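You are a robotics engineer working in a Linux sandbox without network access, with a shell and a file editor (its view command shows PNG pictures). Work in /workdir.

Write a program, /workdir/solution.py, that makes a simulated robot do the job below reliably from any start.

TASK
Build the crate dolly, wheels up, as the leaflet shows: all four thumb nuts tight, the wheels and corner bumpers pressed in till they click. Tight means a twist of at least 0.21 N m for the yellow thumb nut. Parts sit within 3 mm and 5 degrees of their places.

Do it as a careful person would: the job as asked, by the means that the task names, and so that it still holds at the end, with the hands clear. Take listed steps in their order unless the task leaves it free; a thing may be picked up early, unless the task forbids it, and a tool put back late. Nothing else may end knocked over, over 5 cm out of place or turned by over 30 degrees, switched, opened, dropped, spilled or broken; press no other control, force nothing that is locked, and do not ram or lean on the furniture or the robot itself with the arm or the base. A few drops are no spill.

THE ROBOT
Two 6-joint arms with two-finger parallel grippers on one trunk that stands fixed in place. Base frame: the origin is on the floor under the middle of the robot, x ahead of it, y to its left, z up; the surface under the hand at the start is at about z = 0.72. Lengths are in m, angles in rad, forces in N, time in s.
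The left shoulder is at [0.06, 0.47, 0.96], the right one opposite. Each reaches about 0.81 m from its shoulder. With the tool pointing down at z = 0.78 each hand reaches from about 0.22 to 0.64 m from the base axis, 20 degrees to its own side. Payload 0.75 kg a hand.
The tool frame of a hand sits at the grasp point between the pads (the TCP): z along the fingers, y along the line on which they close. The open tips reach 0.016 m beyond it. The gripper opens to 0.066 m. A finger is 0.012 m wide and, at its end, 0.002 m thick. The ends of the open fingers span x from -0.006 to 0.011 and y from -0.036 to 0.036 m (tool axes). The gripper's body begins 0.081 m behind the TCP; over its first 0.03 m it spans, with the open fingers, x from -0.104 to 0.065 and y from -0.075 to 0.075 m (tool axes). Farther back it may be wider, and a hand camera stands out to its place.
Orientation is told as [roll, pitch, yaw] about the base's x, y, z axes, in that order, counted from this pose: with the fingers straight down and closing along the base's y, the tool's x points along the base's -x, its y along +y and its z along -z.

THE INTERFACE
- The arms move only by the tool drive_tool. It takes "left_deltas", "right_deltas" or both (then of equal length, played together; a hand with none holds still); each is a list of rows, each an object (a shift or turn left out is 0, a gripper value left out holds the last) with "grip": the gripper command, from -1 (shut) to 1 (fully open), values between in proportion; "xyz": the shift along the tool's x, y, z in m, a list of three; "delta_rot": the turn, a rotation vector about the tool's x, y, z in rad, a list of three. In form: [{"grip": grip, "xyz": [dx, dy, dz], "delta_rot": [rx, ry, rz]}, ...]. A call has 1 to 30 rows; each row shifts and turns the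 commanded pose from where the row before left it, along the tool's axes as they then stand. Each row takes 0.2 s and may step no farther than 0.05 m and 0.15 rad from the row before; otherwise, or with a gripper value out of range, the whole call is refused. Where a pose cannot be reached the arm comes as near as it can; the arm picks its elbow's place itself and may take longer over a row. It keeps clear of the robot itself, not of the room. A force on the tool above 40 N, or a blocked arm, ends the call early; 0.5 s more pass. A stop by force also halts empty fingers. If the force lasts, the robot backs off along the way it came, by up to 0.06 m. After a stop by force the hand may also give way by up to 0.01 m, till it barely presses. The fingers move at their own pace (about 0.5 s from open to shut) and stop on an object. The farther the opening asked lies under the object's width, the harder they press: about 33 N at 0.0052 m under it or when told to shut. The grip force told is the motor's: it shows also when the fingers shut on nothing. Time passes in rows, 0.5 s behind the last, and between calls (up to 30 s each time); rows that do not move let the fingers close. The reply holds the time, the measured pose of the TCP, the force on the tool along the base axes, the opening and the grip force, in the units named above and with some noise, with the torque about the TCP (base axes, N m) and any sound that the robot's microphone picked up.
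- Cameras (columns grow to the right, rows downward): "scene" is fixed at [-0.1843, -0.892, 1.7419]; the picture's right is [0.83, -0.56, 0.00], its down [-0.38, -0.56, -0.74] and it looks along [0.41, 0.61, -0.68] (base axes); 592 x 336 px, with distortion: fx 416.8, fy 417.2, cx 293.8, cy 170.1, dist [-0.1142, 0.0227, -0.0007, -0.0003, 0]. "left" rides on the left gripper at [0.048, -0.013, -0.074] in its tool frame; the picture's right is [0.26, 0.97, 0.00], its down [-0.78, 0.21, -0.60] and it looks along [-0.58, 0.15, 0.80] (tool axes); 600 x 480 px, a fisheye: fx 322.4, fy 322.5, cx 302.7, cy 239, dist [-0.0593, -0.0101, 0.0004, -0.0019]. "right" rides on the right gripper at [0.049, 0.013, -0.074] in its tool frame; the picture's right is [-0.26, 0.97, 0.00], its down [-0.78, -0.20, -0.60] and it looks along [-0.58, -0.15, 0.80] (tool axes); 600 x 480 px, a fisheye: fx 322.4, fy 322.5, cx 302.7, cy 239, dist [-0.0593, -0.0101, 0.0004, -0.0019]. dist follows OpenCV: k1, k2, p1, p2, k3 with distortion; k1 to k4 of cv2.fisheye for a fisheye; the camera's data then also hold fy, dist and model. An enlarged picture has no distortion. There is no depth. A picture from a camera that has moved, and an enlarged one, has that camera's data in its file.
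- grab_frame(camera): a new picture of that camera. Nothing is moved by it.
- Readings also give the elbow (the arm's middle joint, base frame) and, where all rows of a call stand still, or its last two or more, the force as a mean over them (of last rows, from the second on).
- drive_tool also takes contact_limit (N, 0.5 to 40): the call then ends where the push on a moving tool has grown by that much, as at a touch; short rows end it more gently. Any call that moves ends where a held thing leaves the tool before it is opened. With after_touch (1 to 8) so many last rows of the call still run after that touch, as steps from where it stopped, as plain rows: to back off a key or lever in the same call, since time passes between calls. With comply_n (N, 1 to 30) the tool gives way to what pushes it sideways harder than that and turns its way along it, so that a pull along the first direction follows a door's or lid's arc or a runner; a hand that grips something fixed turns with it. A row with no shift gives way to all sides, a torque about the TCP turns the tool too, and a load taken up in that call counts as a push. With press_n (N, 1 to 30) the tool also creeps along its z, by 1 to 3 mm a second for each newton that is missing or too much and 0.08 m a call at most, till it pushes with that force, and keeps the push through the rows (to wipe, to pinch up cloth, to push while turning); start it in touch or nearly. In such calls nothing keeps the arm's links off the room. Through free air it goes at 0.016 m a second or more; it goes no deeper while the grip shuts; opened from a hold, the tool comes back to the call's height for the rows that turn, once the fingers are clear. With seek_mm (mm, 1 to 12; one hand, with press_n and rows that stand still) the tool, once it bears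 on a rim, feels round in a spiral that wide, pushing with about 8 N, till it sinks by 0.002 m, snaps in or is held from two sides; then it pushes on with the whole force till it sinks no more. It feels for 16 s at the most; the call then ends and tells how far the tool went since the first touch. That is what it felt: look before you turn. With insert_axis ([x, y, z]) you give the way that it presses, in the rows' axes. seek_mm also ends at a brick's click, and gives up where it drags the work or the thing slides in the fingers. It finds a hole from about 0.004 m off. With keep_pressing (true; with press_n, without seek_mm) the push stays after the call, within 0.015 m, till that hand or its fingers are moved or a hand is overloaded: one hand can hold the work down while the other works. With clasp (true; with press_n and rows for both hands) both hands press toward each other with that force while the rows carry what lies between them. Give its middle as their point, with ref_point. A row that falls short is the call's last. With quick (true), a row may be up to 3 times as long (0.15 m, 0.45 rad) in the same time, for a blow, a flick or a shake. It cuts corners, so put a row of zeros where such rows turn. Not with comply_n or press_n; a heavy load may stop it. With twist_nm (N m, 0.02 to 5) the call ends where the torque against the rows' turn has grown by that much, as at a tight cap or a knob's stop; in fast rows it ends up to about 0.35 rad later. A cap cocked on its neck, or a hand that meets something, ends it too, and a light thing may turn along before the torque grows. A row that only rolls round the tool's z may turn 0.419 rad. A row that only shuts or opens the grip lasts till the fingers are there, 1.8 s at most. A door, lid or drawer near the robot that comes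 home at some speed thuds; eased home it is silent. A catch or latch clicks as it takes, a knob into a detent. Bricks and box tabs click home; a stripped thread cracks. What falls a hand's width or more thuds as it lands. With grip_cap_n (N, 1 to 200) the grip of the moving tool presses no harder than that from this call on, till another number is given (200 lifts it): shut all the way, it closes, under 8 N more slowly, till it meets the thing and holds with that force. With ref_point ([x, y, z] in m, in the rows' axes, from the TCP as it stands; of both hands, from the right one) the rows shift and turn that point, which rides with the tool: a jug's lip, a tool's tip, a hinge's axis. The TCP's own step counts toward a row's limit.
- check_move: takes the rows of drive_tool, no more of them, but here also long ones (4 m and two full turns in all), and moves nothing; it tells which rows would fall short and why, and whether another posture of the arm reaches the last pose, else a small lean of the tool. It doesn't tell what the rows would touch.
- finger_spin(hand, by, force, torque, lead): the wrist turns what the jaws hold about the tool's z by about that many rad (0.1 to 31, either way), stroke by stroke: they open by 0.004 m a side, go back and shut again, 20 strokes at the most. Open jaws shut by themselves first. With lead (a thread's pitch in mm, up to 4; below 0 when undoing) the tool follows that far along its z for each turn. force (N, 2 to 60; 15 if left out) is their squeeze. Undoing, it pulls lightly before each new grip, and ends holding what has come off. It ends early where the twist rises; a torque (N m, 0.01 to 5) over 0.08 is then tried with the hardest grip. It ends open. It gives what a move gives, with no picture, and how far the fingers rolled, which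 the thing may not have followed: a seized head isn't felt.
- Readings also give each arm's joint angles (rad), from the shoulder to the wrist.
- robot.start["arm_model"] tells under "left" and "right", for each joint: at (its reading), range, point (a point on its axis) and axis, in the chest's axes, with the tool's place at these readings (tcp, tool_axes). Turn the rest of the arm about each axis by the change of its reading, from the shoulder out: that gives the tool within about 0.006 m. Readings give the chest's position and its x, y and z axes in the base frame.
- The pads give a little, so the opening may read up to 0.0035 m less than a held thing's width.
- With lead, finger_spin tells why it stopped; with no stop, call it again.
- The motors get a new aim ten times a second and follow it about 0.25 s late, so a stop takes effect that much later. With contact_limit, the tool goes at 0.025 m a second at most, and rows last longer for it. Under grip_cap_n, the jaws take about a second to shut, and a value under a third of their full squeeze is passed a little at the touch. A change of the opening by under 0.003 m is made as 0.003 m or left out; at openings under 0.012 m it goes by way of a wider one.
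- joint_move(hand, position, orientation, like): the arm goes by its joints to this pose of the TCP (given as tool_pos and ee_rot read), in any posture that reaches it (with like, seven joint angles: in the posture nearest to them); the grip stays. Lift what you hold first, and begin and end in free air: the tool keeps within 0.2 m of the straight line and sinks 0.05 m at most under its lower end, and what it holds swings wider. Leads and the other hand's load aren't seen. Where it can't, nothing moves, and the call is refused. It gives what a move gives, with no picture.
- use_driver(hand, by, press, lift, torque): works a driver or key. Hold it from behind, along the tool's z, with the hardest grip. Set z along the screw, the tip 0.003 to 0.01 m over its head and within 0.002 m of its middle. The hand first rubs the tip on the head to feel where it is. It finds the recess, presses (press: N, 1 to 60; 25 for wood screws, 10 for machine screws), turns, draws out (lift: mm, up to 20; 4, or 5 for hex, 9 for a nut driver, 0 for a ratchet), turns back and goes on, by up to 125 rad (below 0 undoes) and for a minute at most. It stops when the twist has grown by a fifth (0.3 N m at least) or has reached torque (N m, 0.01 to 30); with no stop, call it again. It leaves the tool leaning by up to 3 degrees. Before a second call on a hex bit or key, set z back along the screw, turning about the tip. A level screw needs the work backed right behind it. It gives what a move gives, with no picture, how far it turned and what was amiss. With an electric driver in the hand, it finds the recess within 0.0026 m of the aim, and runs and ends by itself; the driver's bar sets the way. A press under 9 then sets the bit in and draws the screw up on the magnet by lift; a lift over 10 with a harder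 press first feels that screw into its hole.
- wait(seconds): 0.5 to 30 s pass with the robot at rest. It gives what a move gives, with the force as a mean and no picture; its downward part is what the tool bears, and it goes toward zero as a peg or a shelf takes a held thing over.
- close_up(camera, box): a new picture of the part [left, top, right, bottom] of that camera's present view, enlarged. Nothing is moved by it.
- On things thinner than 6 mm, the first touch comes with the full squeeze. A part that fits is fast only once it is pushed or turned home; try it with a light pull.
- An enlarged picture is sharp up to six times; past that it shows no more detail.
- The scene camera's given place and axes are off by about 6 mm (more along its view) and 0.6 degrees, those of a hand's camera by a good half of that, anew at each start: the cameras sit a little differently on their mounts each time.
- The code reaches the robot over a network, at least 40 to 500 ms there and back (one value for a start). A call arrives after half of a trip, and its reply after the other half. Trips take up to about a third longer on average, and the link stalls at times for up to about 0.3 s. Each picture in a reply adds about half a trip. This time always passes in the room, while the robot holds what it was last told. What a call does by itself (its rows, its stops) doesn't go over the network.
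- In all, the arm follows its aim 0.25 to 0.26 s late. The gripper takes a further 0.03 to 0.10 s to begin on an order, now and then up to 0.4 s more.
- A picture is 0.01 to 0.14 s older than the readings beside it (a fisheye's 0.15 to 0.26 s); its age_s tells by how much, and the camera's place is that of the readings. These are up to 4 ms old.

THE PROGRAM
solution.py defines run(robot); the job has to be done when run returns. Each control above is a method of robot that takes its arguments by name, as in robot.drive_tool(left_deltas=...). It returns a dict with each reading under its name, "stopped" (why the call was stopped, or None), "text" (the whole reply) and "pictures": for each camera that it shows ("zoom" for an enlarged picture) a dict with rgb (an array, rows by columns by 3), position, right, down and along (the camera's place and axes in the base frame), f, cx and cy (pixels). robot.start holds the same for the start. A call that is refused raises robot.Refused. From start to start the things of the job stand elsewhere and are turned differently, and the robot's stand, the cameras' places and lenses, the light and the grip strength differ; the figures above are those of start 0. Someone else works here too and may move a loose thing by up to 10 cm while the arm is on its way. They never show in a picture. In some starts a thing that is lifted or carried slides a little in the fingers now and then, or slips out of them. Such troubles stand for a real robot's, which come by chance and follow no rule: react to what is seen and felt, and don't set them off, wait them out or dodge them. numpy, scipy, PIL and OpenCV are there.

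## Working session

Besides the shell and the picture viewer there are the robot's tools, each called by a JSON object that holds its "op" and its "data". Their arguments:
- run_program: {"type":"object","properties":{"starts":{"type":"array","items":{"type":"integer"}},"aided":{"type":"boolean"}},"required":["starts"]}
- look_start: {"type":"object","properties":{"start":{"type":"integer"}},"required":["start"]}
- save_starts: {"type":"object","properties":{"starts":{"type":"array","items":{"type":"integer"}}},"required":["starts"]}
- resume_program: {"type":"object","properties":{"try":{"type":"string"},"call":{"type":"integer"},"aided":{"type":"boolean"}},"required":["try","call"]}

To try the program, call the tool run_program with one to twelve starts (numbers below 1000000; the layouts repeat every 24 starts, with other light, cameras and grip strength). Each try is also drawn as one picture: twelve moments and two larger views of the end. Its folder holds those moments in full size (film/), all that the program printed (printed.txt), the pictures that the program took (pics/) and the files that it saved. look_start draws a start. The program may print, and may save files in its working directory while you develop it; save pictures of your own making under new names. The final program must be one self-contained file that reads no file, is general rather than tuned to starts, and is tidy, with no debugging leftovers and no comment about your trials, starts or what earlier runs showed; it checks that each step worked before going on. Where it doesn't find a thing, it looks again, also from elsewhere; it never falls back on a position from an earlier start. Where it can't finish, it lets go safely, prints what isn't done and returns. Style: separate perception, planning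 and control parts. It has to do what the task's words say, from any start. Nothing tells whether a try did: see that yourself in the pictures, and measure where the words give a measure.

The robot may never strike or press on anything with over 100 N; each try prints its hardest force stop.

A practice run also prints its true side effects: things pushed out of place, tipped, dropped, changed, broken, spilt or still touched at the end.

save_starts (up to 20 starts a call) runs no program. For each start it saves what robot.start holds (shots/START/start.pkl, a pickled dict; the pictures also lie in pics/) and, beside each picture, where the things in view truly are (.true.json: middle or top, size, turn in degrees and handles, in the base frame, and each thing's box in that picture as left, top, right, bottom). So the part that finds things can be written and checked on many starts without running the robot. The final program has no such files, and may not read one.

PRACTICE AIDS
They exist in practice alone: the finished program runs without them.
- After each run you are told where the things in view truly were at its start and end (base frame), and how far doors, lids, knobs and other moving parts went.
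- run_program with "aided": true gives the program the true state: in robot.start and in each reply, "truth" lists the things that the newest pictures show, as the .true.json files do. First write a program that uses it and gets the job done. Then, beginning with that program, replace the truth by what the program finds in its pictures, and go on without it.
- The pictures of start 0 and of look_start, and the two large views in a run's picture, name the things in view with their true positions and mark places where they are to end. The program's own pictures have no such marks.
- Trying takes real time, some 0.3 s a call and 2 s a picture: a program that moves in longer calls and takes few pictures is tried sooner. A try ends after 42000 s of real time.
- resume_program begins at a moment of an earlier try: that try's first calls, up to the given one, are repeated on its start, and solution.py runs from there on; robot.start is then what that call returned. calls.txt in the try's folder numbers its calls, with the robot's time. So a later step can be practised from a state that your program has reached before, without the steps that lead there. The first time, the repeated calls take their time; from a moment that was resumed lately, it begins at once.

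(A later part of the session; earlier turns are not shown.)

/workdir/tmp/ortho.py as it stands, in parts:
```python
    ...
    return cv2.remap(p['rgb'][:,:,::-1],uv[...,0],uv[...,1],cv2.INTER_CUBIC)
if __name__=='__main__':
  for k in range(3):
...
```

{"op": "run_program", "data": {"starts": [0]}}

```text
start 0: the program ran to its end; ended at 52 s after 59 calls; force stops 0; side effects: none; picture: runs/005_start0/film.png
truly, at the start (base frame, m): dolly brace middle [0.307, 0.142, 0.74], turned -90.0 degrees; dolly brace middle [0.307, -0.202, 0.74], turned -90.0 degrees; wheel fork middle [0.415, 0.228, 0.747], turned -90.0 degrees; wheel fork middle [0.542, 0.228, 0.747], turned -90.0 degrees; wheel fork middle [0.415, -0.288, 0.747], turned -90.0 degrees; wheel fork middle [0.542, -0.288, 0.747], turned -90.0 degrees; yellow thumb nut middle [0.249, 0.135, 0.728], turned 79.0 degrees; dolly wheel middle [0.541, 0.473, 0.739], turned 72.0 degrees; corner bumper middle [0.436, 0.355, 0.736], turned -78.0 degrees; yellow thumb nut middle [0.456, 0.426, 0.728], turned 94.0 degrees; dolly wheel middle [0.61, 0.34, 0.745], turned -20.0 degrees; corner bumper middle [0.547, 0.363, 0.736], turned -90.0 degrees; yellow thumb nut middle [0.377, -0.355, 0.734], turned -90.0 degrees; dolly wheel middle [0.457, -0.358, 0.751], turned -90.0 degrees; corner bumper middle [0.395, -0.44, 0.736], turned 124.0 degrees; yellow thumb nut middle [0.295, -0.425, 0.734], turned 109.0 degrees
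truly, at the end (base frame, m): dolly brace middle [0.307, 0.142, 0.74], turned -90.0 degrees; dolly brace middle [0.307, -0.202, 0.74], turned -90.0 degrees; wheel fork middle [0.415, 0.228, 0.747], turned -90.0 degrees; wheel fork middle [0.542, 0.228, 0.747], turned -90.0 degrees; wheel fork middle [0.415, -0.288, 0.747], turned -90.0 degrees; wheel fork middle [0.542, -0.288, 0.747], turned -90.0 degrees; yellow thumb nut middle [0.249, 0.135, 0.728], turned 79.0 degrees; dolly wheel middle [0.541, 0.473, 0.739], turned 72.0 degrees; corner bumper middle [0.436, 0.355, 0.736], turned -78.0 degrees; yellow thumb nut middle [0.456, 0.426, 0.728], turned 94.0 degrees; dolly wheel middle [0.61, 0.34, 0.745], turned -20.0 degrees; yellow thumb nut middle [0.377, -0.355, 0.734], turned -90.0 degrees; dolly wheel middle [0.457, -0.358, 0.751], turned -90.0 degrees; corner bumper middle [0.395, -0.44, 0.736], turned 124.0 degrees; yellow thumb nut middle [0.295, -0.425, 0.734], turned 109.0 degrees; dolly wheel middle [0.582, -0.353, 0.745], turned -33.0 degrees
wall 34.6
z+1 t 41.8 [0.4221, 0.0816, 0.8877] [0.028, 0.03, -0.002] F [-1.4, 1.1, -5.0] q [0.819, 0.731, 0.0, 1.03, 0.003, 1.422, 0.815] None [] wall 35.3
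z-1 t 42.7 [0.4221, 0.0815, 0.8881] [0.028, 0.03, -0.002] F [2.4, -2.4, -3.1] q [0.819, 0.731, 0.0, 1.028, 0.003, 1.424, 0.815] None [] wall 36.1
z-1 t 43.5 [0.4224, 0.0815, 0.8882] [0.026, 0.028, -0.002] F [2.1, -3.1, -2.9] q [0.82, 0.73, 0.0, 1.028, 0.003, 1.422, 0.815] None [] wall 37.0
z-1 t 44.4 [0.4224, 0.0814, 0.8884] [0.026, 0.028, -0.002] F [3.8, -3.7, -3.2] q [0.82, 0.73, 0.0, 1.028, 0.003, 1.422, 0.815] None [] wall 37.6
z-1 t 45.2 [0.4226, 0.0812, 0.8886] [0.024, 0.026, -0.002] F [2.6, -3.8, -2.1] q [0.82, 0.73, 0.0, 1.028, 0.003, 1.422, 0.815] None [] wall 38.3
z-1 t 46.1 [0.4232, 0.0802, 0.8891] [0.021, 0.024, -0.003] F [9.5, -9.3, 0.2] q [0.82, 0.73, 0.0, 1.028, 0.003, 1.417, 0.815] None [] wall 39.0
z-1 t 47.0 [0.4234, 0.0799, 0.8886] [0.019, 0.021, -0.002] F [9.6, -10.1, 1.3] q [0.82, 0.73, 0.0, 1.03, 0.003, 1.412, 0.815] None [] wall 39.8
z-1 t 47.8 [0.4233, 0.0798, 0.8886] [0.019, 0.021, -0.002] F [7.2, -7.0, 0.0] q [0.82, 0.73, 0.0, 1.03, 0.003, 1.412, 0.817] None [] wall 40.5
z-1 t 48.7 [0.4235, 0.0797, 0.8882] [0.017, 0.021, -0.002] F [8.2, -9.5, 0.1] q [0.82, 0.728, 0.0, 1.031, 0.003, 1.408, 0.817] None [] wall 41.4
jm t 50.7 [0.4467, 0.1023, 0.8892] [-0.017, 0.019, -1.569] F [0.2, 0.8, 1.1] q [0.761, 0.728, 0.0, 1.03, -0.002, 1.41, -0.808] None [] wall 43.1
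time: 50.7
left_tool_pos: [0.4467, 0.1023, 0.8892]
left_ee_rot: [-0.017, 0.019, -1.569]
left_contact_force: [0.2, 0.8, 1.1]
left_torque: [0.29, 0.09, 0.03]
left_width: 0.0659
left_finger_force: 0.0
left_joint angles: [0.761, 0.728, 0.0, 1.03, -0.002, 1.41, -0.808]
left_elbow: [0.2371, 0.3021, 1.1439]
right_tool_pos: [0.3916, -0.3298, 0.9673]
right_ee_rot: [-0.002, 0.01, 0.002]
right_contact_force: [-0.7, -0.4, 0.3]
right_torque: [-0.03, -0.02, 0.05]
right_width: 0.0659
right_finger_force: 0.0
right_joint angles: [0.398, 0.054, 0.0, 1.819, 0.003, 1.281, 0.394]
right_elbow: [0.13, -0.4411, 1.256]
chest position: [-0.0001, 0.0, 0.9598]
chest axes: [[1.0, 0.0, 0.0], [0.0, 1.0, 0.0], [0.0, 0.0, 1.0]]
zero t 51.6 [0.4467, 0.1022, 0.8892] [-0.017, 0.019, -1.569] F [0.4, -0.2, 0.1] q [0.761, 0.728, 0.0, 1.03, -0.002, 1.41, -0.808] None [] wall 43.8
taken dict_keys(['stopped', 'text', 'taken', 'pictures']) 45.34153747558594
{'stopped': None, 'text': 'every row is in reach', 'every row is in reach': '', 'pictures': {}} 45.58092904090881
```

```bash
cd /workdir; cat $(ls -d runs/* | tail -1)/printed.txt
```

```text
start t 0.0 [0.3433, 0.0782, 0.9929] [0.012, 0.009, -0.003] F [-0.4, -0.7, 0.7] q [0.944, 0.461, 0.0, 1.143, 0.002, 1.553, 0.941] None ['scene', 'right', 'left'] wall 0.0
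zero t 0.8 [0.3433, 0.0782, 0.9929] [0.012, 0.009, -0.003] F [-1.5, 0.5, -0.8] q [0.944, 0.461, 0.0, 1.143, 0.002, 1.553, 0.941] None [] wall 0.7
time: 0.8
left_tool_pos: [0.3433, 0.0782, 0.9929]
left_ee_rot: [0.012, 0.009, -0.003]
left_contact_force: [-1.5, 0.5, -0.8]
left_mean force: [-0.77, 0.85, -0.6]
left_torque: [-0.08, -0.13, 0.01]
left_width: 0.0659
left_finger_force: 0.0
left_joint angles: [0.944, 0.461, 0.0, 1.143, 0.002, 1.553, 0.941]
left_elbow: [0.1689, 0.319, 1.2022]
right_tool_pos: [0.3915, -0.33, 0.9671]
right_ee_rot: [-0.003, 0.012, 0.002]
right_contact_force: [1.5, 0.7, -0.1]
right_mean force: [0.68, 0.4, 0.19]
right_torque: [-0.12, 0.07, 0.01]
right_width: 0.0659
right_finger_force: 0.0
right_joint angles: [0.398, 0.056, 0.0, 1.817, 0.002, 1.281, 0.394]
right_elbow: [0.1301, -0.44, 1.256]
left joints allow a turn about the tool's z of: [3.84, -2.094]
chest position: [-0.0001, 0.0, 0.9598]
chest axes: [[1.0, 0.0, 0.0], [0.0, 1.0, 0.0], [0.0, 0.0, 1.0]]
zero t 1.7 [0.3433, 0.0782, 0.9929] [0.012, 0.01, -0.003] F [-1.6, 0.6, -0.7] q [0.944, 0.461, 0.0, 1.143, 0.002, 1.553, 0.941] None [] wall 1.3
x+80 t 3.1 [0.4208, 0.0793, 0.9939] [0.01, 0.01, 0.0] F [-11.7, 12.3, -4.7] q [0.826, 0.695, 0.0, 0.737, 0.002, 1.724, 0.824] None [] wall 2.5
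time: 3.1
left_tool_pos: [0.4208, 0.0793, 0.9939]
left_ee_rot: [0.01, 0.01, 0.0]
left_contact_force: [-11.7, 12.3, -4.7]
left_torque: [-0.13, -0.19, 0.06]
left_width: 0.0659
left_finger_force: 0.1
left_joint angles: [0.826, 0.695, 0.0, 0.737, 0.002, 1.724, 0.824]
left_elbow: [0.2211, 0.2949, 1.152]
right_tool_pos: [0.3915, -0.3299, 0.9671]
right_ee_rot: [-0.003, 0.012, 0.002]
right_contact_force: [1.1, 0.6, 0.3]
right_torque: [-0.1, 0.1, 0.02]
right_width: 0.0659
right_finger_force: 0.2
right_joint angles: [0.398, 0.056, 0.0, 1.819, 0.002, 1.281, 0.394]
right_elbow: [0.1301, -0.44, 1.256]
left joints allow a turn about the tool's z of: [3.84, -2.094]
chest position: [-0.0001, 0.0, 0.9598]
chest axes: [[1.0, 0.0, 0.0], [0.0, 1.0, 0.0], [0.0, 0.0, 1.0]]
zero t 4.0 [0.4212, 0.0788, 0.9945] [0.01, 0.01, 0.0] F [-11.9, 13.4, -5.1] q [0.826, 0.696, 0.0, 0.731, 0.002, 1.728, 0.824] None [] wall 3.2
zero t 4.8 [0.4212, 0.0788, 0.9945] [0.009, 0.01, 0.0] F [-10.8, 12.5, -5.3] q [0.826, 0.698, 0.0, 0.731, 0.002, 1.728, 0.824] None [] wall 3.8
z-100 t 6.5 [0.4226, 0.077, 0.8995] [0.003, 0.005, -0.004] F [1.5, -2.6, 3.8] q [0.826, 0.707, 0.0, 1.03, 0.002, 1.41, 0.82] None [] wall 5.2
zero t 7.3 [0.4226, 0.077, 0.8986] [0.005, 0.005, -0.004] F [1.1, -1.1, 3.6] q [0.826, 0.709, 0.0, 1.031, 0.002, 1.41, 0.82] None [] wall 6.1
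y+1 t 8.2 [0.422, 0.0778, 0.8967] [0.007, 0.009, -0.004] F [1.6, -3.3, 3.5] q [0.826, 0.709, 0.0, 1.037, 0.002, 1.407, 0.82] None [] wall 6.8
y+1 t 9.1 [0.4219, 0.078, 0.8963] [0.009, 0.009, -0.004] F [2.1, -3.4, 3.0] q [0.824, 0.71, 0.0, 1.038, 0.002, 1.407, 0.82] None [] wall 7.5
y+1 t 9.9 [0.4225, 0.0795, 0.8951] [0.009, 0.01, -0.004] F [4.1, -4.4, 2.7] q [0.822, 0.71, 0.0, 1.042, 0.002, 1.405, 0.817] None [] wall 8.2
y+1 t 10.7 [0.4212, 0.081, 0.8914] [0.014, 0.016, -0.004] F [6.4, -6.8, 2.8] q [0.822, 0.71, 0.0, 1.054, 0.002, 1.398, 0.817] None [] wall 8.9
y+1 t 11.7 [0.4225, 0.0822, 0.891] [0.014, 0.016, -0.004] F [6.3, -7.5, 1.2] q [0.819, 0.71, 0.0, 1.056, 0.002, 1.398, 0.815] None [] wall 9.8
y+1 t 12.6 [0.4212, 0.0835, 0.8882] [0.018, 0.019, -0.004] F [7.6, -8.6, 0.8] q [0.819, 0.71, 0.0, 1.066, 0.002, 1.393, 0.813] None [] wall 10.8
y+1 t 13.4 [0.4213, 0.0836, 0.8875] [0.02, 0.019, -0.004] F [7.8, -9.6, 0.5] q [0.819, 0.709, 0.0, 1.068, 0.002, 1.391, 0.813] None [] wall 11.4
y+1 t 14.3 [0.4212, 0.0856, 0.8862] [0.022, 0.023, -0.003] F [10.3, -11.9, 0.4] q [0.815, 0.709, 0.0, 1.073, 0.002, 1.391, 0.812] None [] wall 12.1
y-1 t 15.2 [0.4211, 0.0858, 0.8858] [0.022, 0.023, -0.003] F [6.1, -8.1, -0.6] q [0.815, 0.709, 0.0, 1.075, 0.002, 1.389, 0.812] None [] wall 12.8
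y-1 t 16.0 [0.4211, 0.0858, 0.886] [0.021, 0.023, -0.003] F [-1.0, 1.6, -3.4] q [0.815, 0.709, 0.0, 1.075, 0.002, 1.389, 0.812] None [] wall 13.5
y-1 t 16.9 [0.422, 0.085, 0.8881] [0.019, 0.019, -0.003] F [-4.9, 5.7, -2.7] q [0.815, 0.709, 0.0, 1.068, 0.002, 1.393, 0.812] None [] wall 14.2
y-1 t 17.7 [0.4225, 0.0844, 0.8891] [0.015, 0.017, -0.004] F [-7.0, 7.4, -2.8] q [0.815, 0.709, 0.0, 1.065, 0.002, 1.393, 0.812] None [] wall 15.1
y-1 t 18.6 [0.4233, 0.0831, 0.891] [0.014, 0.016, -0.004] F [-8.1, 8.4, -1.6] q [0.815, 0.709, 0.0, 1.059, 0.002, 1.395, 0.812] None [] wall 15.7
y-1 t 19.4 [0.4232, 0.0825, 0.8921] [0.012, 0.014, -0.004] F [-8.4, 9.6, -2.5] q [0.817, 0.709, 0.0, 1.054, 0.002, 1.398, 0.813] None [] wall 16.4
y-1 t 20.3 [0.4231, 0.0813, 0.8936] [0.011, 0.012, -0.002] F [-9.7, 11.4, -2.2] q [0.819, 0.709, 0.0, 1.049, 0.002, 1.4, 0.815] None [] wall 17.1
y-1 t 21.1 [0.423, 0.0804, 0.8936] [0.011, 0.012, -0.002] F [-10.6, 9.1, -2.0] q [0.82, 0.71, 0.0, 1.045, 0.002, 1.401, 0.817] None [] wall 17.8
x+1 t 22.0 [0.4231, 0.08, 0.894] [0.011, 0.012, -0.004] F [-10.5, 11.2, -1.5] q [0.82, 0.712, 0.0, 1.04, 0.002, 1.405, 0.817] None [] wall 18.5
x+1 t 22.9 [0.4239, 0.079, 0.8936] [0.011, 0.012, -0.004] F [-10.6, 12.1, -1.0] q [0.82, 0.717, 0.0, 1.033, 0.002, 1.407, 0.817] None [] wall 19.4
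x+1 t 23.7 [0.424, 0.0789, 0.8937] [0.011, 0.012, -0.004] F [-10.6, 10.0, -1.5] q [0.82, 0.717, 0.0, 1.031, 0.002, 1.407, 0.817] None [] wall 20.1
x+1 t 24.6 [0.4248, 0.0779, 0.8943] [0.009, 0.012, -0.004] F [-11.1, 11.1, -1.1] q [0.82, 0.723, 0.0, 1.023, 0.002, 1.412, 0.817] None [] wall 20.7
x+1 t 25.4 [0.4251, 0.0781, 0.8944] [0.009, 0.012, -0.004] F [-8.7, 8.9, -0.6] q [0.82, 0.723, 0.0, 1.021, 0.002, 1.414, 0.815] None [] wall 21.4
x+1 t 26.3 [0.4262, 0.0781, 0.8941] [0.009, 0.012, -0.004] F [-11.3, 10.4, -1.3] q [0.819, 0.726, 0.0, 1.014, 0.002, 1.415, 0.815] None [] wall 22.1
x+1 t 27.1 [0.4273, 0.0778, 0.8941] [0.009, 0.012, -0.004] F [-11.0, 11.7, -1.7] q [0.817, 0.73, 0.0, 1.009, 0.003, 1.419, 0.813] None [] wall 22.7
x+1 t 28.0 [0.4288, 0.0785, 0.8938] [0.009, 0.011, -0.004] F [-10.6, 11.3, -2.0] q [0.815, 0.733, 0.0, 1.004, 0.003, 1.421, 0.81] None [] wall 23.6
x-1 t 28.9 [0.429, 0.0783, 0.8938] [0.009, 0.011, -0.004] F [-10.2, 11.7, -1.5] q [0.815, 0.735, 0.0, 1.002, 0.003, 1.421, 0.81] None [] wall 24.3
x-1 t 29.7 [0.4291, 0.0782, 0.8938] [0.009, 0.011, -0.004] F [-5.2, 6.1, -0.6] q [0.815, 0.735, 0.0, 1.0, 0.003, 1.421, 0.81] None [] wall 25.0
x-1 t 30.6 [0.4291, 0.0782, 0.8938] [0.009, 0.011, -0.004] F [1.2, -2.2, 1.8] q [0.815, 0.735, 0.0, 1.0, 0.003, 1.421, 0.81] None [] wall 25.7
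x-1 t 31.5 [0.4285, 0.0787, 0.8929] [0.01, 0.014, -0.003] F [5.8, -6.7, 2.2] q [0.815, 0.735, 0.0, 1.004, 0.003, 1.421, 0.81] None [] wall 26.4
x-1 t 32.3 [0.4278, 0.0796, 0.8909] [0.014, 0.016, -0.004] F [6.6, -6.7, 1.4] q [0.815, 0.735, 0.0, 1.011, 0.003, 1.419, 0.81] None [] wall 27.1
x-1 t 33.2 [0.4267, 0.0804, 0.8886] [0.018, 0.019, -0.004] F [8.3, -8.0, 1.2] q [0.815, 0.735, 0.0, 1.018, 0.003, 1.415, 0.81] None [] wall 28.0
x-1 t 34.1 [0.4255, 0.0798, 0.8879] [0.018, 0.021, -0.002] F [9.9, -8.7, -0.3] q [0.817, 0.735, 0.0, 1.021, 0.003, 1.414, 0.813] None [] wall 28.7
x-1 t 34.9 [0.4243, 0.0804, 0.8864] [0.021, 0.023, -0.002] F [10.5, -10.4, 0.0] q [0.819, 0.735, 0.0, 1.026, 0.003, 1.412, 0.813] None [] wall 29.4
z+1 t 35.8 [0.4242, 0.0804, 0.8865] [0.021, 0.023, -0.002] F [10.4, -11.2, 0.7] q [0.819, 0.735, 0.0, 1.028, 0.003, 1.412, 0.813] None [] wall 30.2
z+1 t 36.7 [0.4241, 0.0804, 0.8866] [0.021, 0.023, -0.002] F [5.7, -5.3, -1.8] q [0.819, 0.733, 0.0, 1.028, 0.003, 1.412, 0.815] None [] wall 30.9
z+1 t 37.5 [0.4235, 0.0806, 0.8861] [0.023, 0.025, -0.002] F [11.4, -11.1, 0.7] q [0.819, 0.733, 0.0, 1.03, 0.003, 1.412, 0.815] None [] wall 31.6
z+1 t 38.4 [0.4234, 0.0807, 0.8862] [0.023, 0.025, -0.002] F [8.3, -9.7, -1.5] q [0.819, 0.733, 0.0, 1.031, 0.003, 1.412, 0.815] None [] wall 32.6
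z+1 t 39.2 [0.4232, 0.0808, 0.8863] [0.023, 0.025, -0.002] F [6.9, -7.8, -4.4] q [0.819, 0.733, 0.0, 1.031, 0.003, 1.412, 0.815] None [] wall 33.3
z+1 t 40.1 [0.4226, 0.0812, 0.8864] [0.026, 0.028, -0.002] F [4.6, -3.8, -3.8] q [0.819, 0.731, 0.0, 1.031, 0.003, 1.417, 0.815] None [] wall 34.0
z+1 t 41.0 [0.4222, 0.0816, 0.8868] [0.028, 0.03, -0.002] F [3.4, -3.5, -4.8] q [0.819, 0.731, 0.0, 1.031, 0.003, 1.419, 0.815] None [] wall 34.6
z+1 t 41.8 [0.4221, 0.0816, 0.8877] [0.028, 0.03, -0.002] F [-1.4, 1.1, -5.0] q [0.819, 0.731, 0.0, 1.03, 0.003, 1.422, 0.815] None [] wall 35.3
z-1 t 42.7 [0.4221, 0.0815, 0.8881] [0.028, 0.03, -0.002] F [2.4, -2.4, -3.1] q [0.819, 0.731, 0.0, 1.028, 0.003, 1.424, 0.815] None [] wall 36.1
z-1 t 43.5 [0.4224, 0.0815, 0.8882] [0.026, 0.028, -0.002] F [2.1, -3.1, -2.9] q [0.82, 0.73, 0.0, 1.028, 0.003, 1.422, 0.815] None [] wall 37.0
z-1 t 44.4 [0.4224, 0.0814, 0.8884] [0.026, 0.028, -0.002] F [3.8, -3.7, -3.2] q [0.82, 0.73, 0.0, 1.028, 0.003, 1.422, 0.815] None [] wall 37.6
z-1 t 45.2 [0.4226, 0.0812, 0.8886] [0.024, 0.026, -0.002] F [2.6, -3.8, -2.1] q [0.82, 0.73, 0.0, 1.028, 0.003, 1.422, 0.815] None [] wall 38.3
z-1 t 46.1 [0.4232, 0.0802, 0.8891] [0.021, 0.024, -0.003] F [9.5, -9.3, 0.2] q [0.82, 0.73, 0.0, 1.028, 0.003, 1.417, 0.815] None [] wall 39.0
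z-1 t 47.0 [0.4234, 0.0799, 0.8886] [0.019, 0.021, -0.002] F [9.6, -10.1, 1.3] q [0.82, 0.73, 0.0, 1.03, 0.003, 1.412, 0.815] None [] wall 39.8
z-1 t 47.8 [0.4233, 0.0798, 0.8886] [0.019, 0.021, -0.002] F [7.2, -7.0, 0.0] q [0.82, 0.73, 0.0, 1.03, 0.003, 1.412, 0.817] None [] wall 40.5
z-1 t 48.7 [0.4235, 0.0797, 0.8882] [0.017, 0.021, -0.002] F [8.2, -9.5, 0.1] q [0.82, 0.728, 0.0, 1.031, 0.003, 1.408, 0.817] None [] wall 41.4
jm t 50.7 [0.4467, 0.1023, 0.8892] [-0.017, 0.019, -1.569] F [0.2, 0.8, 1.1] q [0.761, 0.728, 0.0, 1.03, -0.002, 1.41, -0.808] None [] wall 43.1
time: 50.7
left_tool_pos: [0.4467, 0.1023, 0.8892]
left_ee_rot: [-0.017, 0.019, -1.569]
left_contact_force: [0.2, 0.8, 1.1]
left_torque: [0.29, 0.09, 0.03]
left_width: 0.0659
left_finger_force: 0.0
left_joint angles: [0.761, 0.728, 0.0, 1.03, -0.002, 1.41, -0.808]
left_elbow: [0.2371, 0.3021, 1.1439]
right_tool_pos: [0.3916, -0.3298, 0.9673]
right_ee_rot: [-0.002, 0.01, 0.002]
right_contact_force: [-0.7, -0.4, 0.3]
right_torque: [-0.03, -0.02, 0.05]
right_width: 0.0659
right_finger_force: 0.0
right_joint angles: [0.398, 0.054, 0.0, 1.819, 0.003, 1.281, 0.394]
right_elbow: [0.13, -0.4411, 1.256]
chest position: [-0.0001, 0.0, 0.9598]
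chest axes: [[1.0, 0.0, 0.0], [0.0, 1.0, 0.0], [0.0, 0.0, 1.0]]
zero t 51.6 [0.4467, 0.1022, 0.8892] [-0.017, 0.019, -1.569] F [0.4, -0.2, 0.1] q [0.761, 0.728, 0.0, 1.03, -0.002, 1.41, -0.808] None [] wall 43.8
taken dict_keys(['stopped', 'text', 'taken', 'pictures']) 45.34153747558594
{'stopped': None, 'text': 'every row is in reach', 'every row is in reach': '', 'pictures': {}} 45.58092904090881
```

```bash
cd /workdir; mkdir -p src; cat > src/xlog.py <<'EOF'
"""development logger: wraps the robot, keeps every call and reply in log.pkl"""
import pickle, time
class Logged:
    def __init__(s, robot):
        s._r=robot; s.start=robot.start; s.Refused=robot.Refused; s._f=open('log.pkl','wb'); s._n=0; s._t=time.time(); s._dump('start',{},robot.start)
    def _dump(s,name,kw,r):
        r={k:v for k,v in r.items()}
        r['pictures']={c:{a:b for a,b in p.items() if a!='rgb'} for c,p in r.get('pictures',{}).items()}
        pickle.dump((s._n,name,kw,r,time.time()-s._t),s._f); s._f.flush()
    def __getattr__(s,name):
        f=getattr(s._r,name)
        def call(**kw):
            r=f(**kw); s._n+=1; s._dump(name,kw,r); return r
        return call
def load(run):
    out=[]
    with open(run+'/log.pkl','rb') as f:
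        while True:
            try: out.append(pickle.load(f))
            except EOFError: return out
EOF
cat > solution.py <<'EOF'
import sys; sys.path.insert(0,'/workdir/src')
import numpy as np
from xlog import Logged
def run(robot):
    robot=Logged(robot)
    def go(h,p,o):
        try: robot.joint_move(hand=h,position=p,orientation=o)
        except robot.Refused as e: print('refused',h,p,o,e); return False
        robot.wait(seconds=0.5); return True
    def look(h,boxes):
        robot.grab_frame(camera=h)
        for b in boxes: robot.close_up(camera=h,box=b)
    go('right',[0.35,-0.45,0.95],[0,0,0])
    W=[150,10,450,310]; M=[220,60,380,220]
    go('left',[0.45,0.0,0.95],[0,0.5,0]); look('left',[[0,0,600,480],W,[200,150,400,350]])
    go('left',[0.45,0.07,0.85],[0,0,0]); look('left',[W,M])
    go('left',[0.43,0.10,0.80],[0,0,-1.57]); look('left',[W,M])
    go('left',[0.54,0.10,0.80],[0,0,-1.57]); look('left',[W,M])
    go('left',[0.43,0.02,0.80],[0,0,1.57]); look('left',[W,M])
    go('left',[0.37,0.06,0.79],[0,-0.5,0]); look('left',[W,M])
    go('left',[0.36,0.15,0.78],[0,-0.5,0]); look('left',[W,M])
    go('left',[0.40,0.20,0.85],[0,0,0])
    go('left',[0.41,0.27,0.79],[0,-0.5,-1.57]); look('left',[W,M])
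    go('left',[0.42,0.228,0.80],[0,0,0]); look('left',[W,M])
    go('left',[0.307,0.142,0.80],[0,0,-1.57]); look('left',[W,M])
    go('left',[0.35,0.25,0.95],[0,0,0]); look('left',[[150,130,450,430]])
    for g in (0.3,0,-0.3,-1):
        robot.drive_tool(left_deltas=[{"grip":g}]); look('left',[[180,120,420,360]])
    go('right',[0.457,-0.358,0.81],[0,0,0]); look('right',[W,M])
    go('right',[0.457,-0.40,0.80],[-0.0,-0.5,1.57]); look('right',[W,M])
    go('right',[0.57,-0.353,0.80],[0,0,0]); look('right',[W,M])
    go('right',[0.377,-0.355,0.79],[0,0,0]); look('right',[W,M])
    go('right',[0.395,-0.44,0.78],[0,0,0]); look('right',[W,M])
EOF
```

```text
(no output)
```

{"op": "run_program", "data": {"starts": [0], "aided": true}}

```text
start 0: the program ran to its end; ended at 67 s after 94 calls; force stops 0; side effects: none; picture: runs/006_start0/film.png
truly, at the start (base frame, m): dolly brace middle [0.307, 0.142, 0.74], turned -90.0 degrees; dolly brace middle [0.307, -0.202, 0.74], turned -90.0 degrees; wheel fork middle [0.415, 0.228, 0.747], turned -90.0 degrees; wheel fork middle [0.542, 0.228, 0.747], turned -90.0 degrees; wheel fork middle [0.415, -0.288, 0.747], turned -90.0 degrees; wheel fork middle [0.542, -0.288, 0.747], turned -90.0 degrees; yellow thumb nut middle [0.249, 0.135, 0.728], turned 79.0 degrees; dolly wheel middle [0.541, 0.473, 0.739], turned 72.0 degrees; corner bumper middle [0.436, 0.355, 0.736], turned -78.0 degrees; yellow thumb nut middle [0.456, 0.426, 0.728], turned 94.0 degrees; dolly wheel middle [0.61, 0.34, 0.745], turned -20.0 degrees; corner bumper middle [0.547, 0.363, 0.736], turned -90.0 degrees; yellow thumb nut middle [0.377, -0.355, 0.734], turned -90.0 degrees; dolly wheel middle [0.457, -0.358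, 0.751], turned -90.0 degrees; corner bumper middle [0.395, -0.44, 0.736], turned 124.0 degrees; yellow thumb nut middle [0.295, -0.425, 0.734], turned 109.0 degrees
truly, at the end (base frame, m): dolly brace middle [0.307, 0.142, 0.74], turned -90.0 degrees; dolly brace middle [0.307, -0.202, 0.74], turned -90.0 degrees; wheel fork middle [0.42, 0.239, 0.747], turned -97.0 degrees; wheel fork middle [0.542, 0.228, 0.747], turned -90.0 degrees; wheel fork middle [0.415, -0.288, 0.747], turned -90.0 degrees; wheel fork middle [0.542, -0.288, 0.747], turned -90.0 degrees; yellow thumb nut middle [0.249, 0.135, 0.728], turned 79.0 degrees; dolly wheel middle [0.541, 0.473, 0.739], turned 72.0 degrees; corner bumper middle [0.436, 0.355, 0.736], turned -78.0 degrees; yellow thumb nut middle [0.456, 0.426, 0.728], turned 94.0 degrees; dolly wheel middle [0.61, 0.34, 0.745], turned -20.0 degrees; corner bumper middle [0.547, 0.363, 0.736], turned -90.0 degrees; yellow thumb nut middle [0.377, -0.355, 0.734], turned -90.0 degrees; dolly wheel middle [0.457, -0.358, 0.751], turned -90.0 degrees; corner bumper middle [0.395, -0.44, 0.736], turned 124.0 degrees; yellow thumb nut middle [0.295, -0.425, 0.734], turned 108.0 degrees
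refused left [0.45, 0.0, 0.95] [0, 0.5, 0] it found no way there; nothing moved
refused left [0.54, 0.1, 0.8] [0, 0, -1.57] it found no way there; nothing moved
```

```bash
cd /workdir; cat > tmp/mont.py <<'EOF'
import sys,cv2,glob,numpy as np,os
def montage(fs,out,cols=4,size=400,labels=None):
    ims=[]
    for k,f in enumerate(fs):
        i=cv2.imread(f) if isinstance(f,str) else f
        s=size/max(i.shape[:2]); i=cv2.resize(i,None,fx=s,fy=s,interpolation=cv2.INTER_AREA if s<1 else cv2.INTER_CUBIC)
        o=np.zeros((size,size,3),np.uint8); o[:i.shape[0],:i.shape[1]]=i[:size,:size]
        lab=labels[k] if labels else (os.path.basename(f)[:-4] if isinstance(f,str) else str(k))
        cv2.putText(o,lab,(3,14),0,0.5,(0,255,0),1); ims.append(o)
    while len(ims)%cols: ims.append(np.zeros_like(ims[0]))
    cv2.imwrite(out,np.vstack([np.hstack(ims[i:i+cols]) for i in range(0,len(ims),cols)]))
if __name__=='__main__':
    run=glob.glob(f'/workdir/runs/{sys.argv[1]}*')[0]
    ns=[]
    for a in sys.argv[4:]:
        ns+= list(range(int(a.split('-')[0]),int(a.split('-')[1])+1)) if '-' in a else [int(a)]
    fs=[f for n in ns for f in sorted(glob.glob(f'{run}/pics/{n:03d}_*.png'))]
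    montage(fs,'/workdir/tmp/a.png',int(sys.argv[2]),int(sys.argv[3]))
EOF
ls runs/006*/pics/*.png | xargs -n1 basename | tr '\n' ' '; python3 tmp/mont.py 006 6 300 1-36
```

```text
000_left.png 000_right.png 000_scene.png 004_left.png 005_zoom.png 006_zoom.png 007_zoom.png 011_left.png 012_zoom.png 013_zoom.png 016_left.png 017_zoom.png 018_zoom.png 020_left.png 021_zoom.png 023_zoom.png 026_left.png 027_zoom.png 029_zoom.png 032_left.png 033_zoom.png 034_zoom.png 038_left.png 039_zoom.png 040_zoom.png 046_left.png 047_zoom.png 048_zoom.png 052_left.png 053_zoom.png 054_zoom.png 057_left.png 058_zoom.png 059_zoom.png 063_left.png 064_zoom.png 066_left.png 067_zoom.png 069_left.png 070_zoom.png 073_left.png 074_zoom.png 076_left.png 077_zoom.png 080_right.png 081_zoom.png 082_zoom.png 086_right.png 087_zoom.png 088_zoom.png 092_right.png 093_zoom.png 094_zoom.png 097_right.png 099_zoom.png 100_zoom.png 103_right.png 104_zoom.png 105_zoom.png 
```

View /workdir/tmp/a.png

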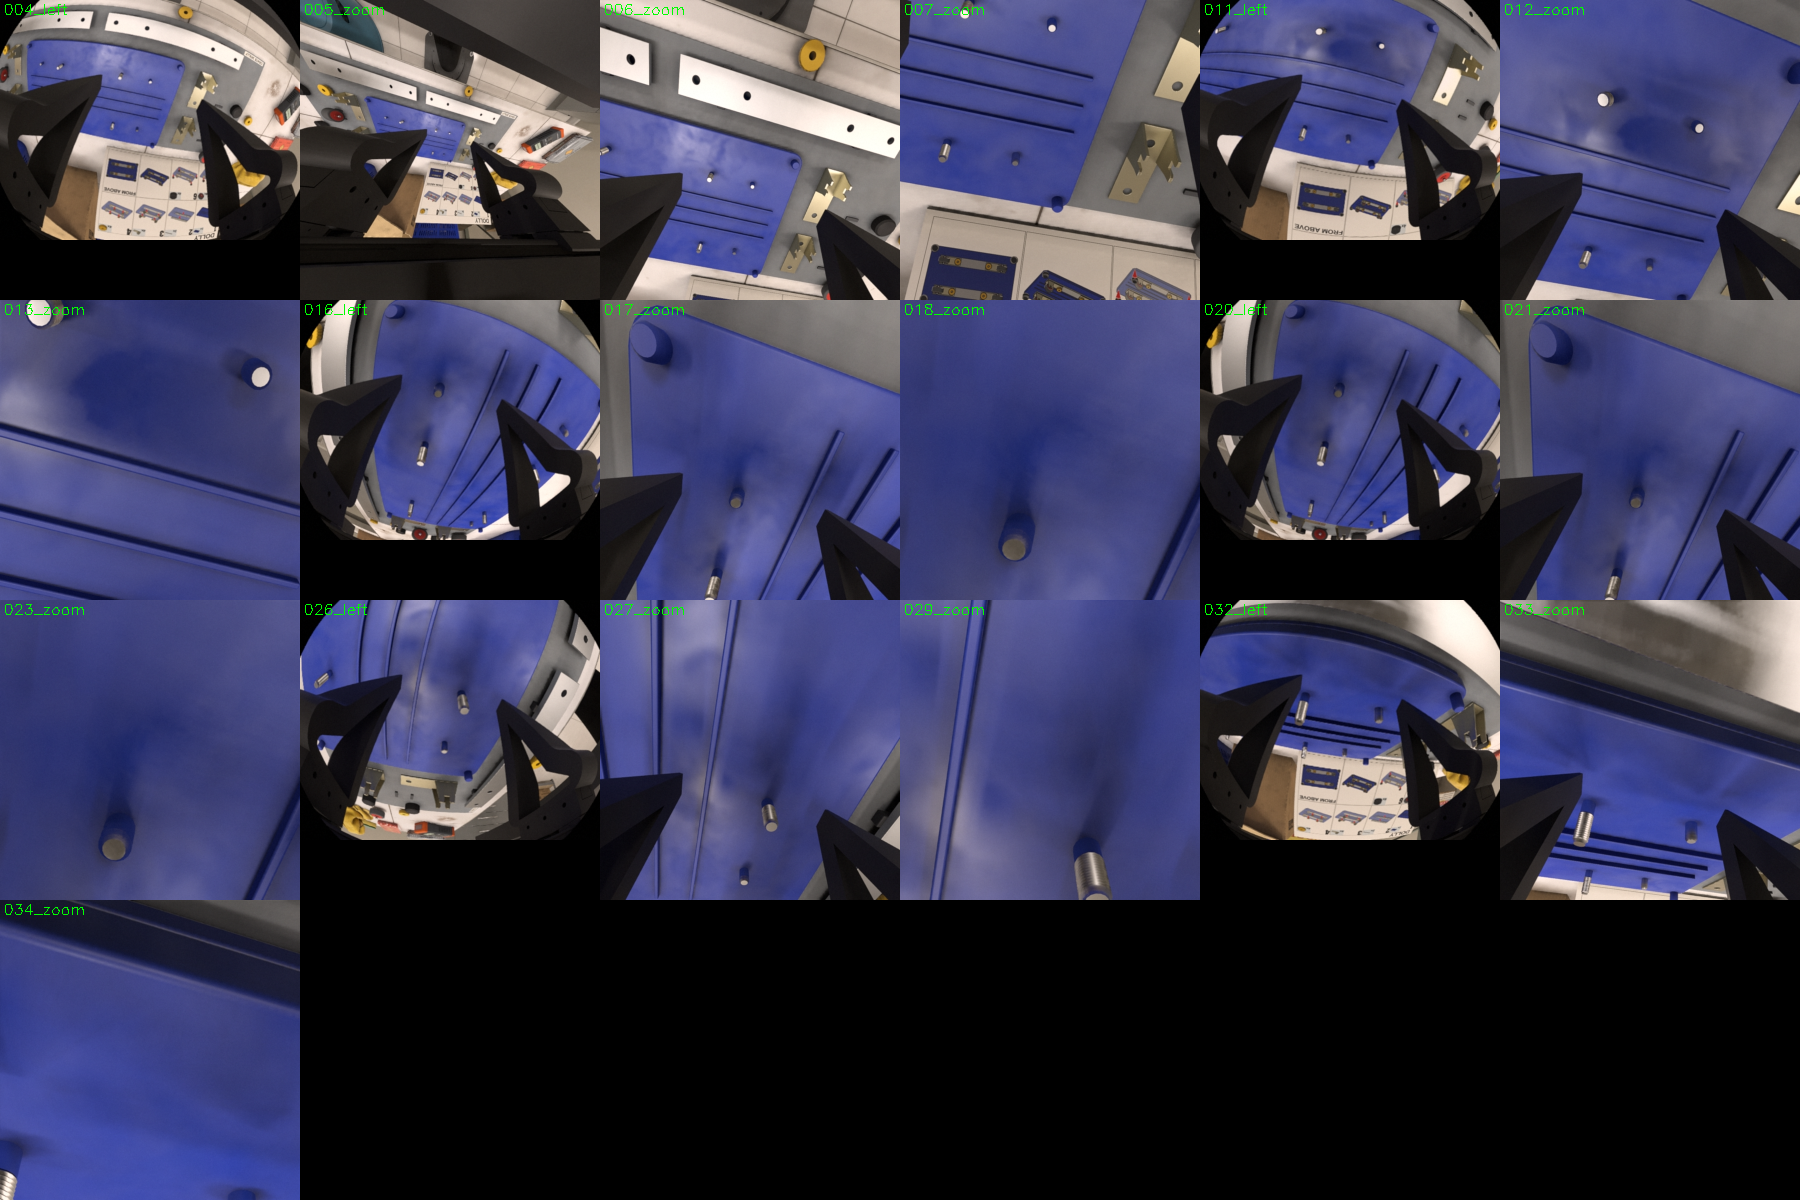

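```bash
cd /workdir; python3 tmp/mont.py 006 4 450 39 47 48 53 58 64 70 77 81 87 93 99
```

```text
(no output)
```

View /workdir/tmp/a.png

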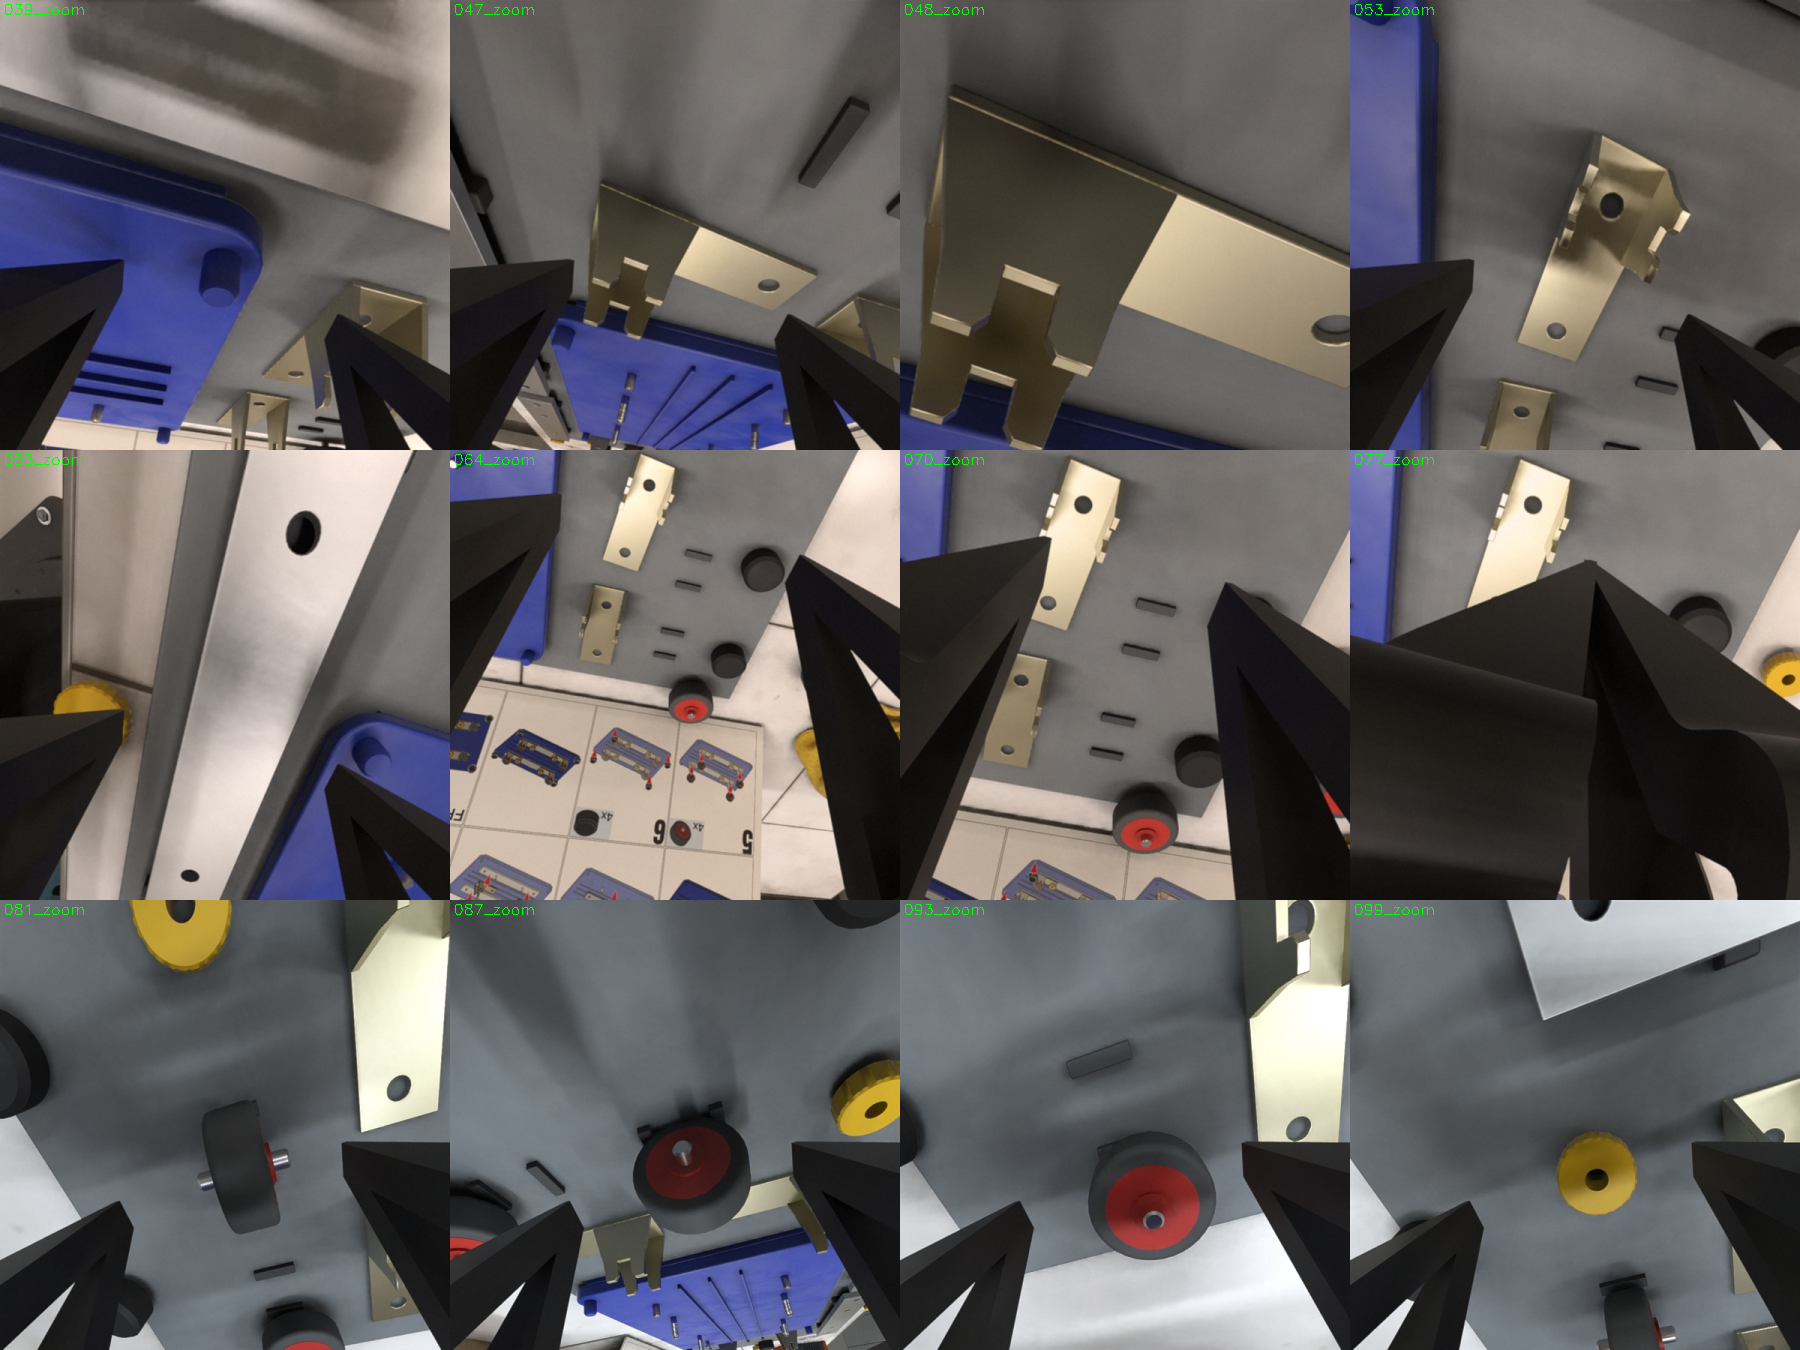

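```bash
cd /workdir
python3 - <<'EOF'
import cv2,numpy as np
R='runs/006_start0/pics/'
def crop(n,b,s): 
    i=cv2.imread(R+n+'.png')[b[1]:b[3],b[0]:b[2]]; i=np.clip((i/255.)**0.7*255,0,255).astype(np.uint8); return cv2.resize(i,(s,s),interpolation=cv2.INTER_CUBIC)
a=np.hstack([crop('033_zoom',(100,360,260,520),450),crop('033_zoom',(320,390,440,510),450),crop('027_zoom',(270,360,410,500),450),crop('039_zoom',(180,220,400,440),450)])
b=np.hstack([crop('013_zoom',(440,70,590,220),450),crop('018_zoom',(160,390,310,540),450),crop('087_zoom',(220,240,420,440),450),crop('081_zoom',(230,250,430,450),450)])
cv2.imwrite('tmp/a.png',np.vstack([a,b]))
EOF
```

```text
(no output)
```

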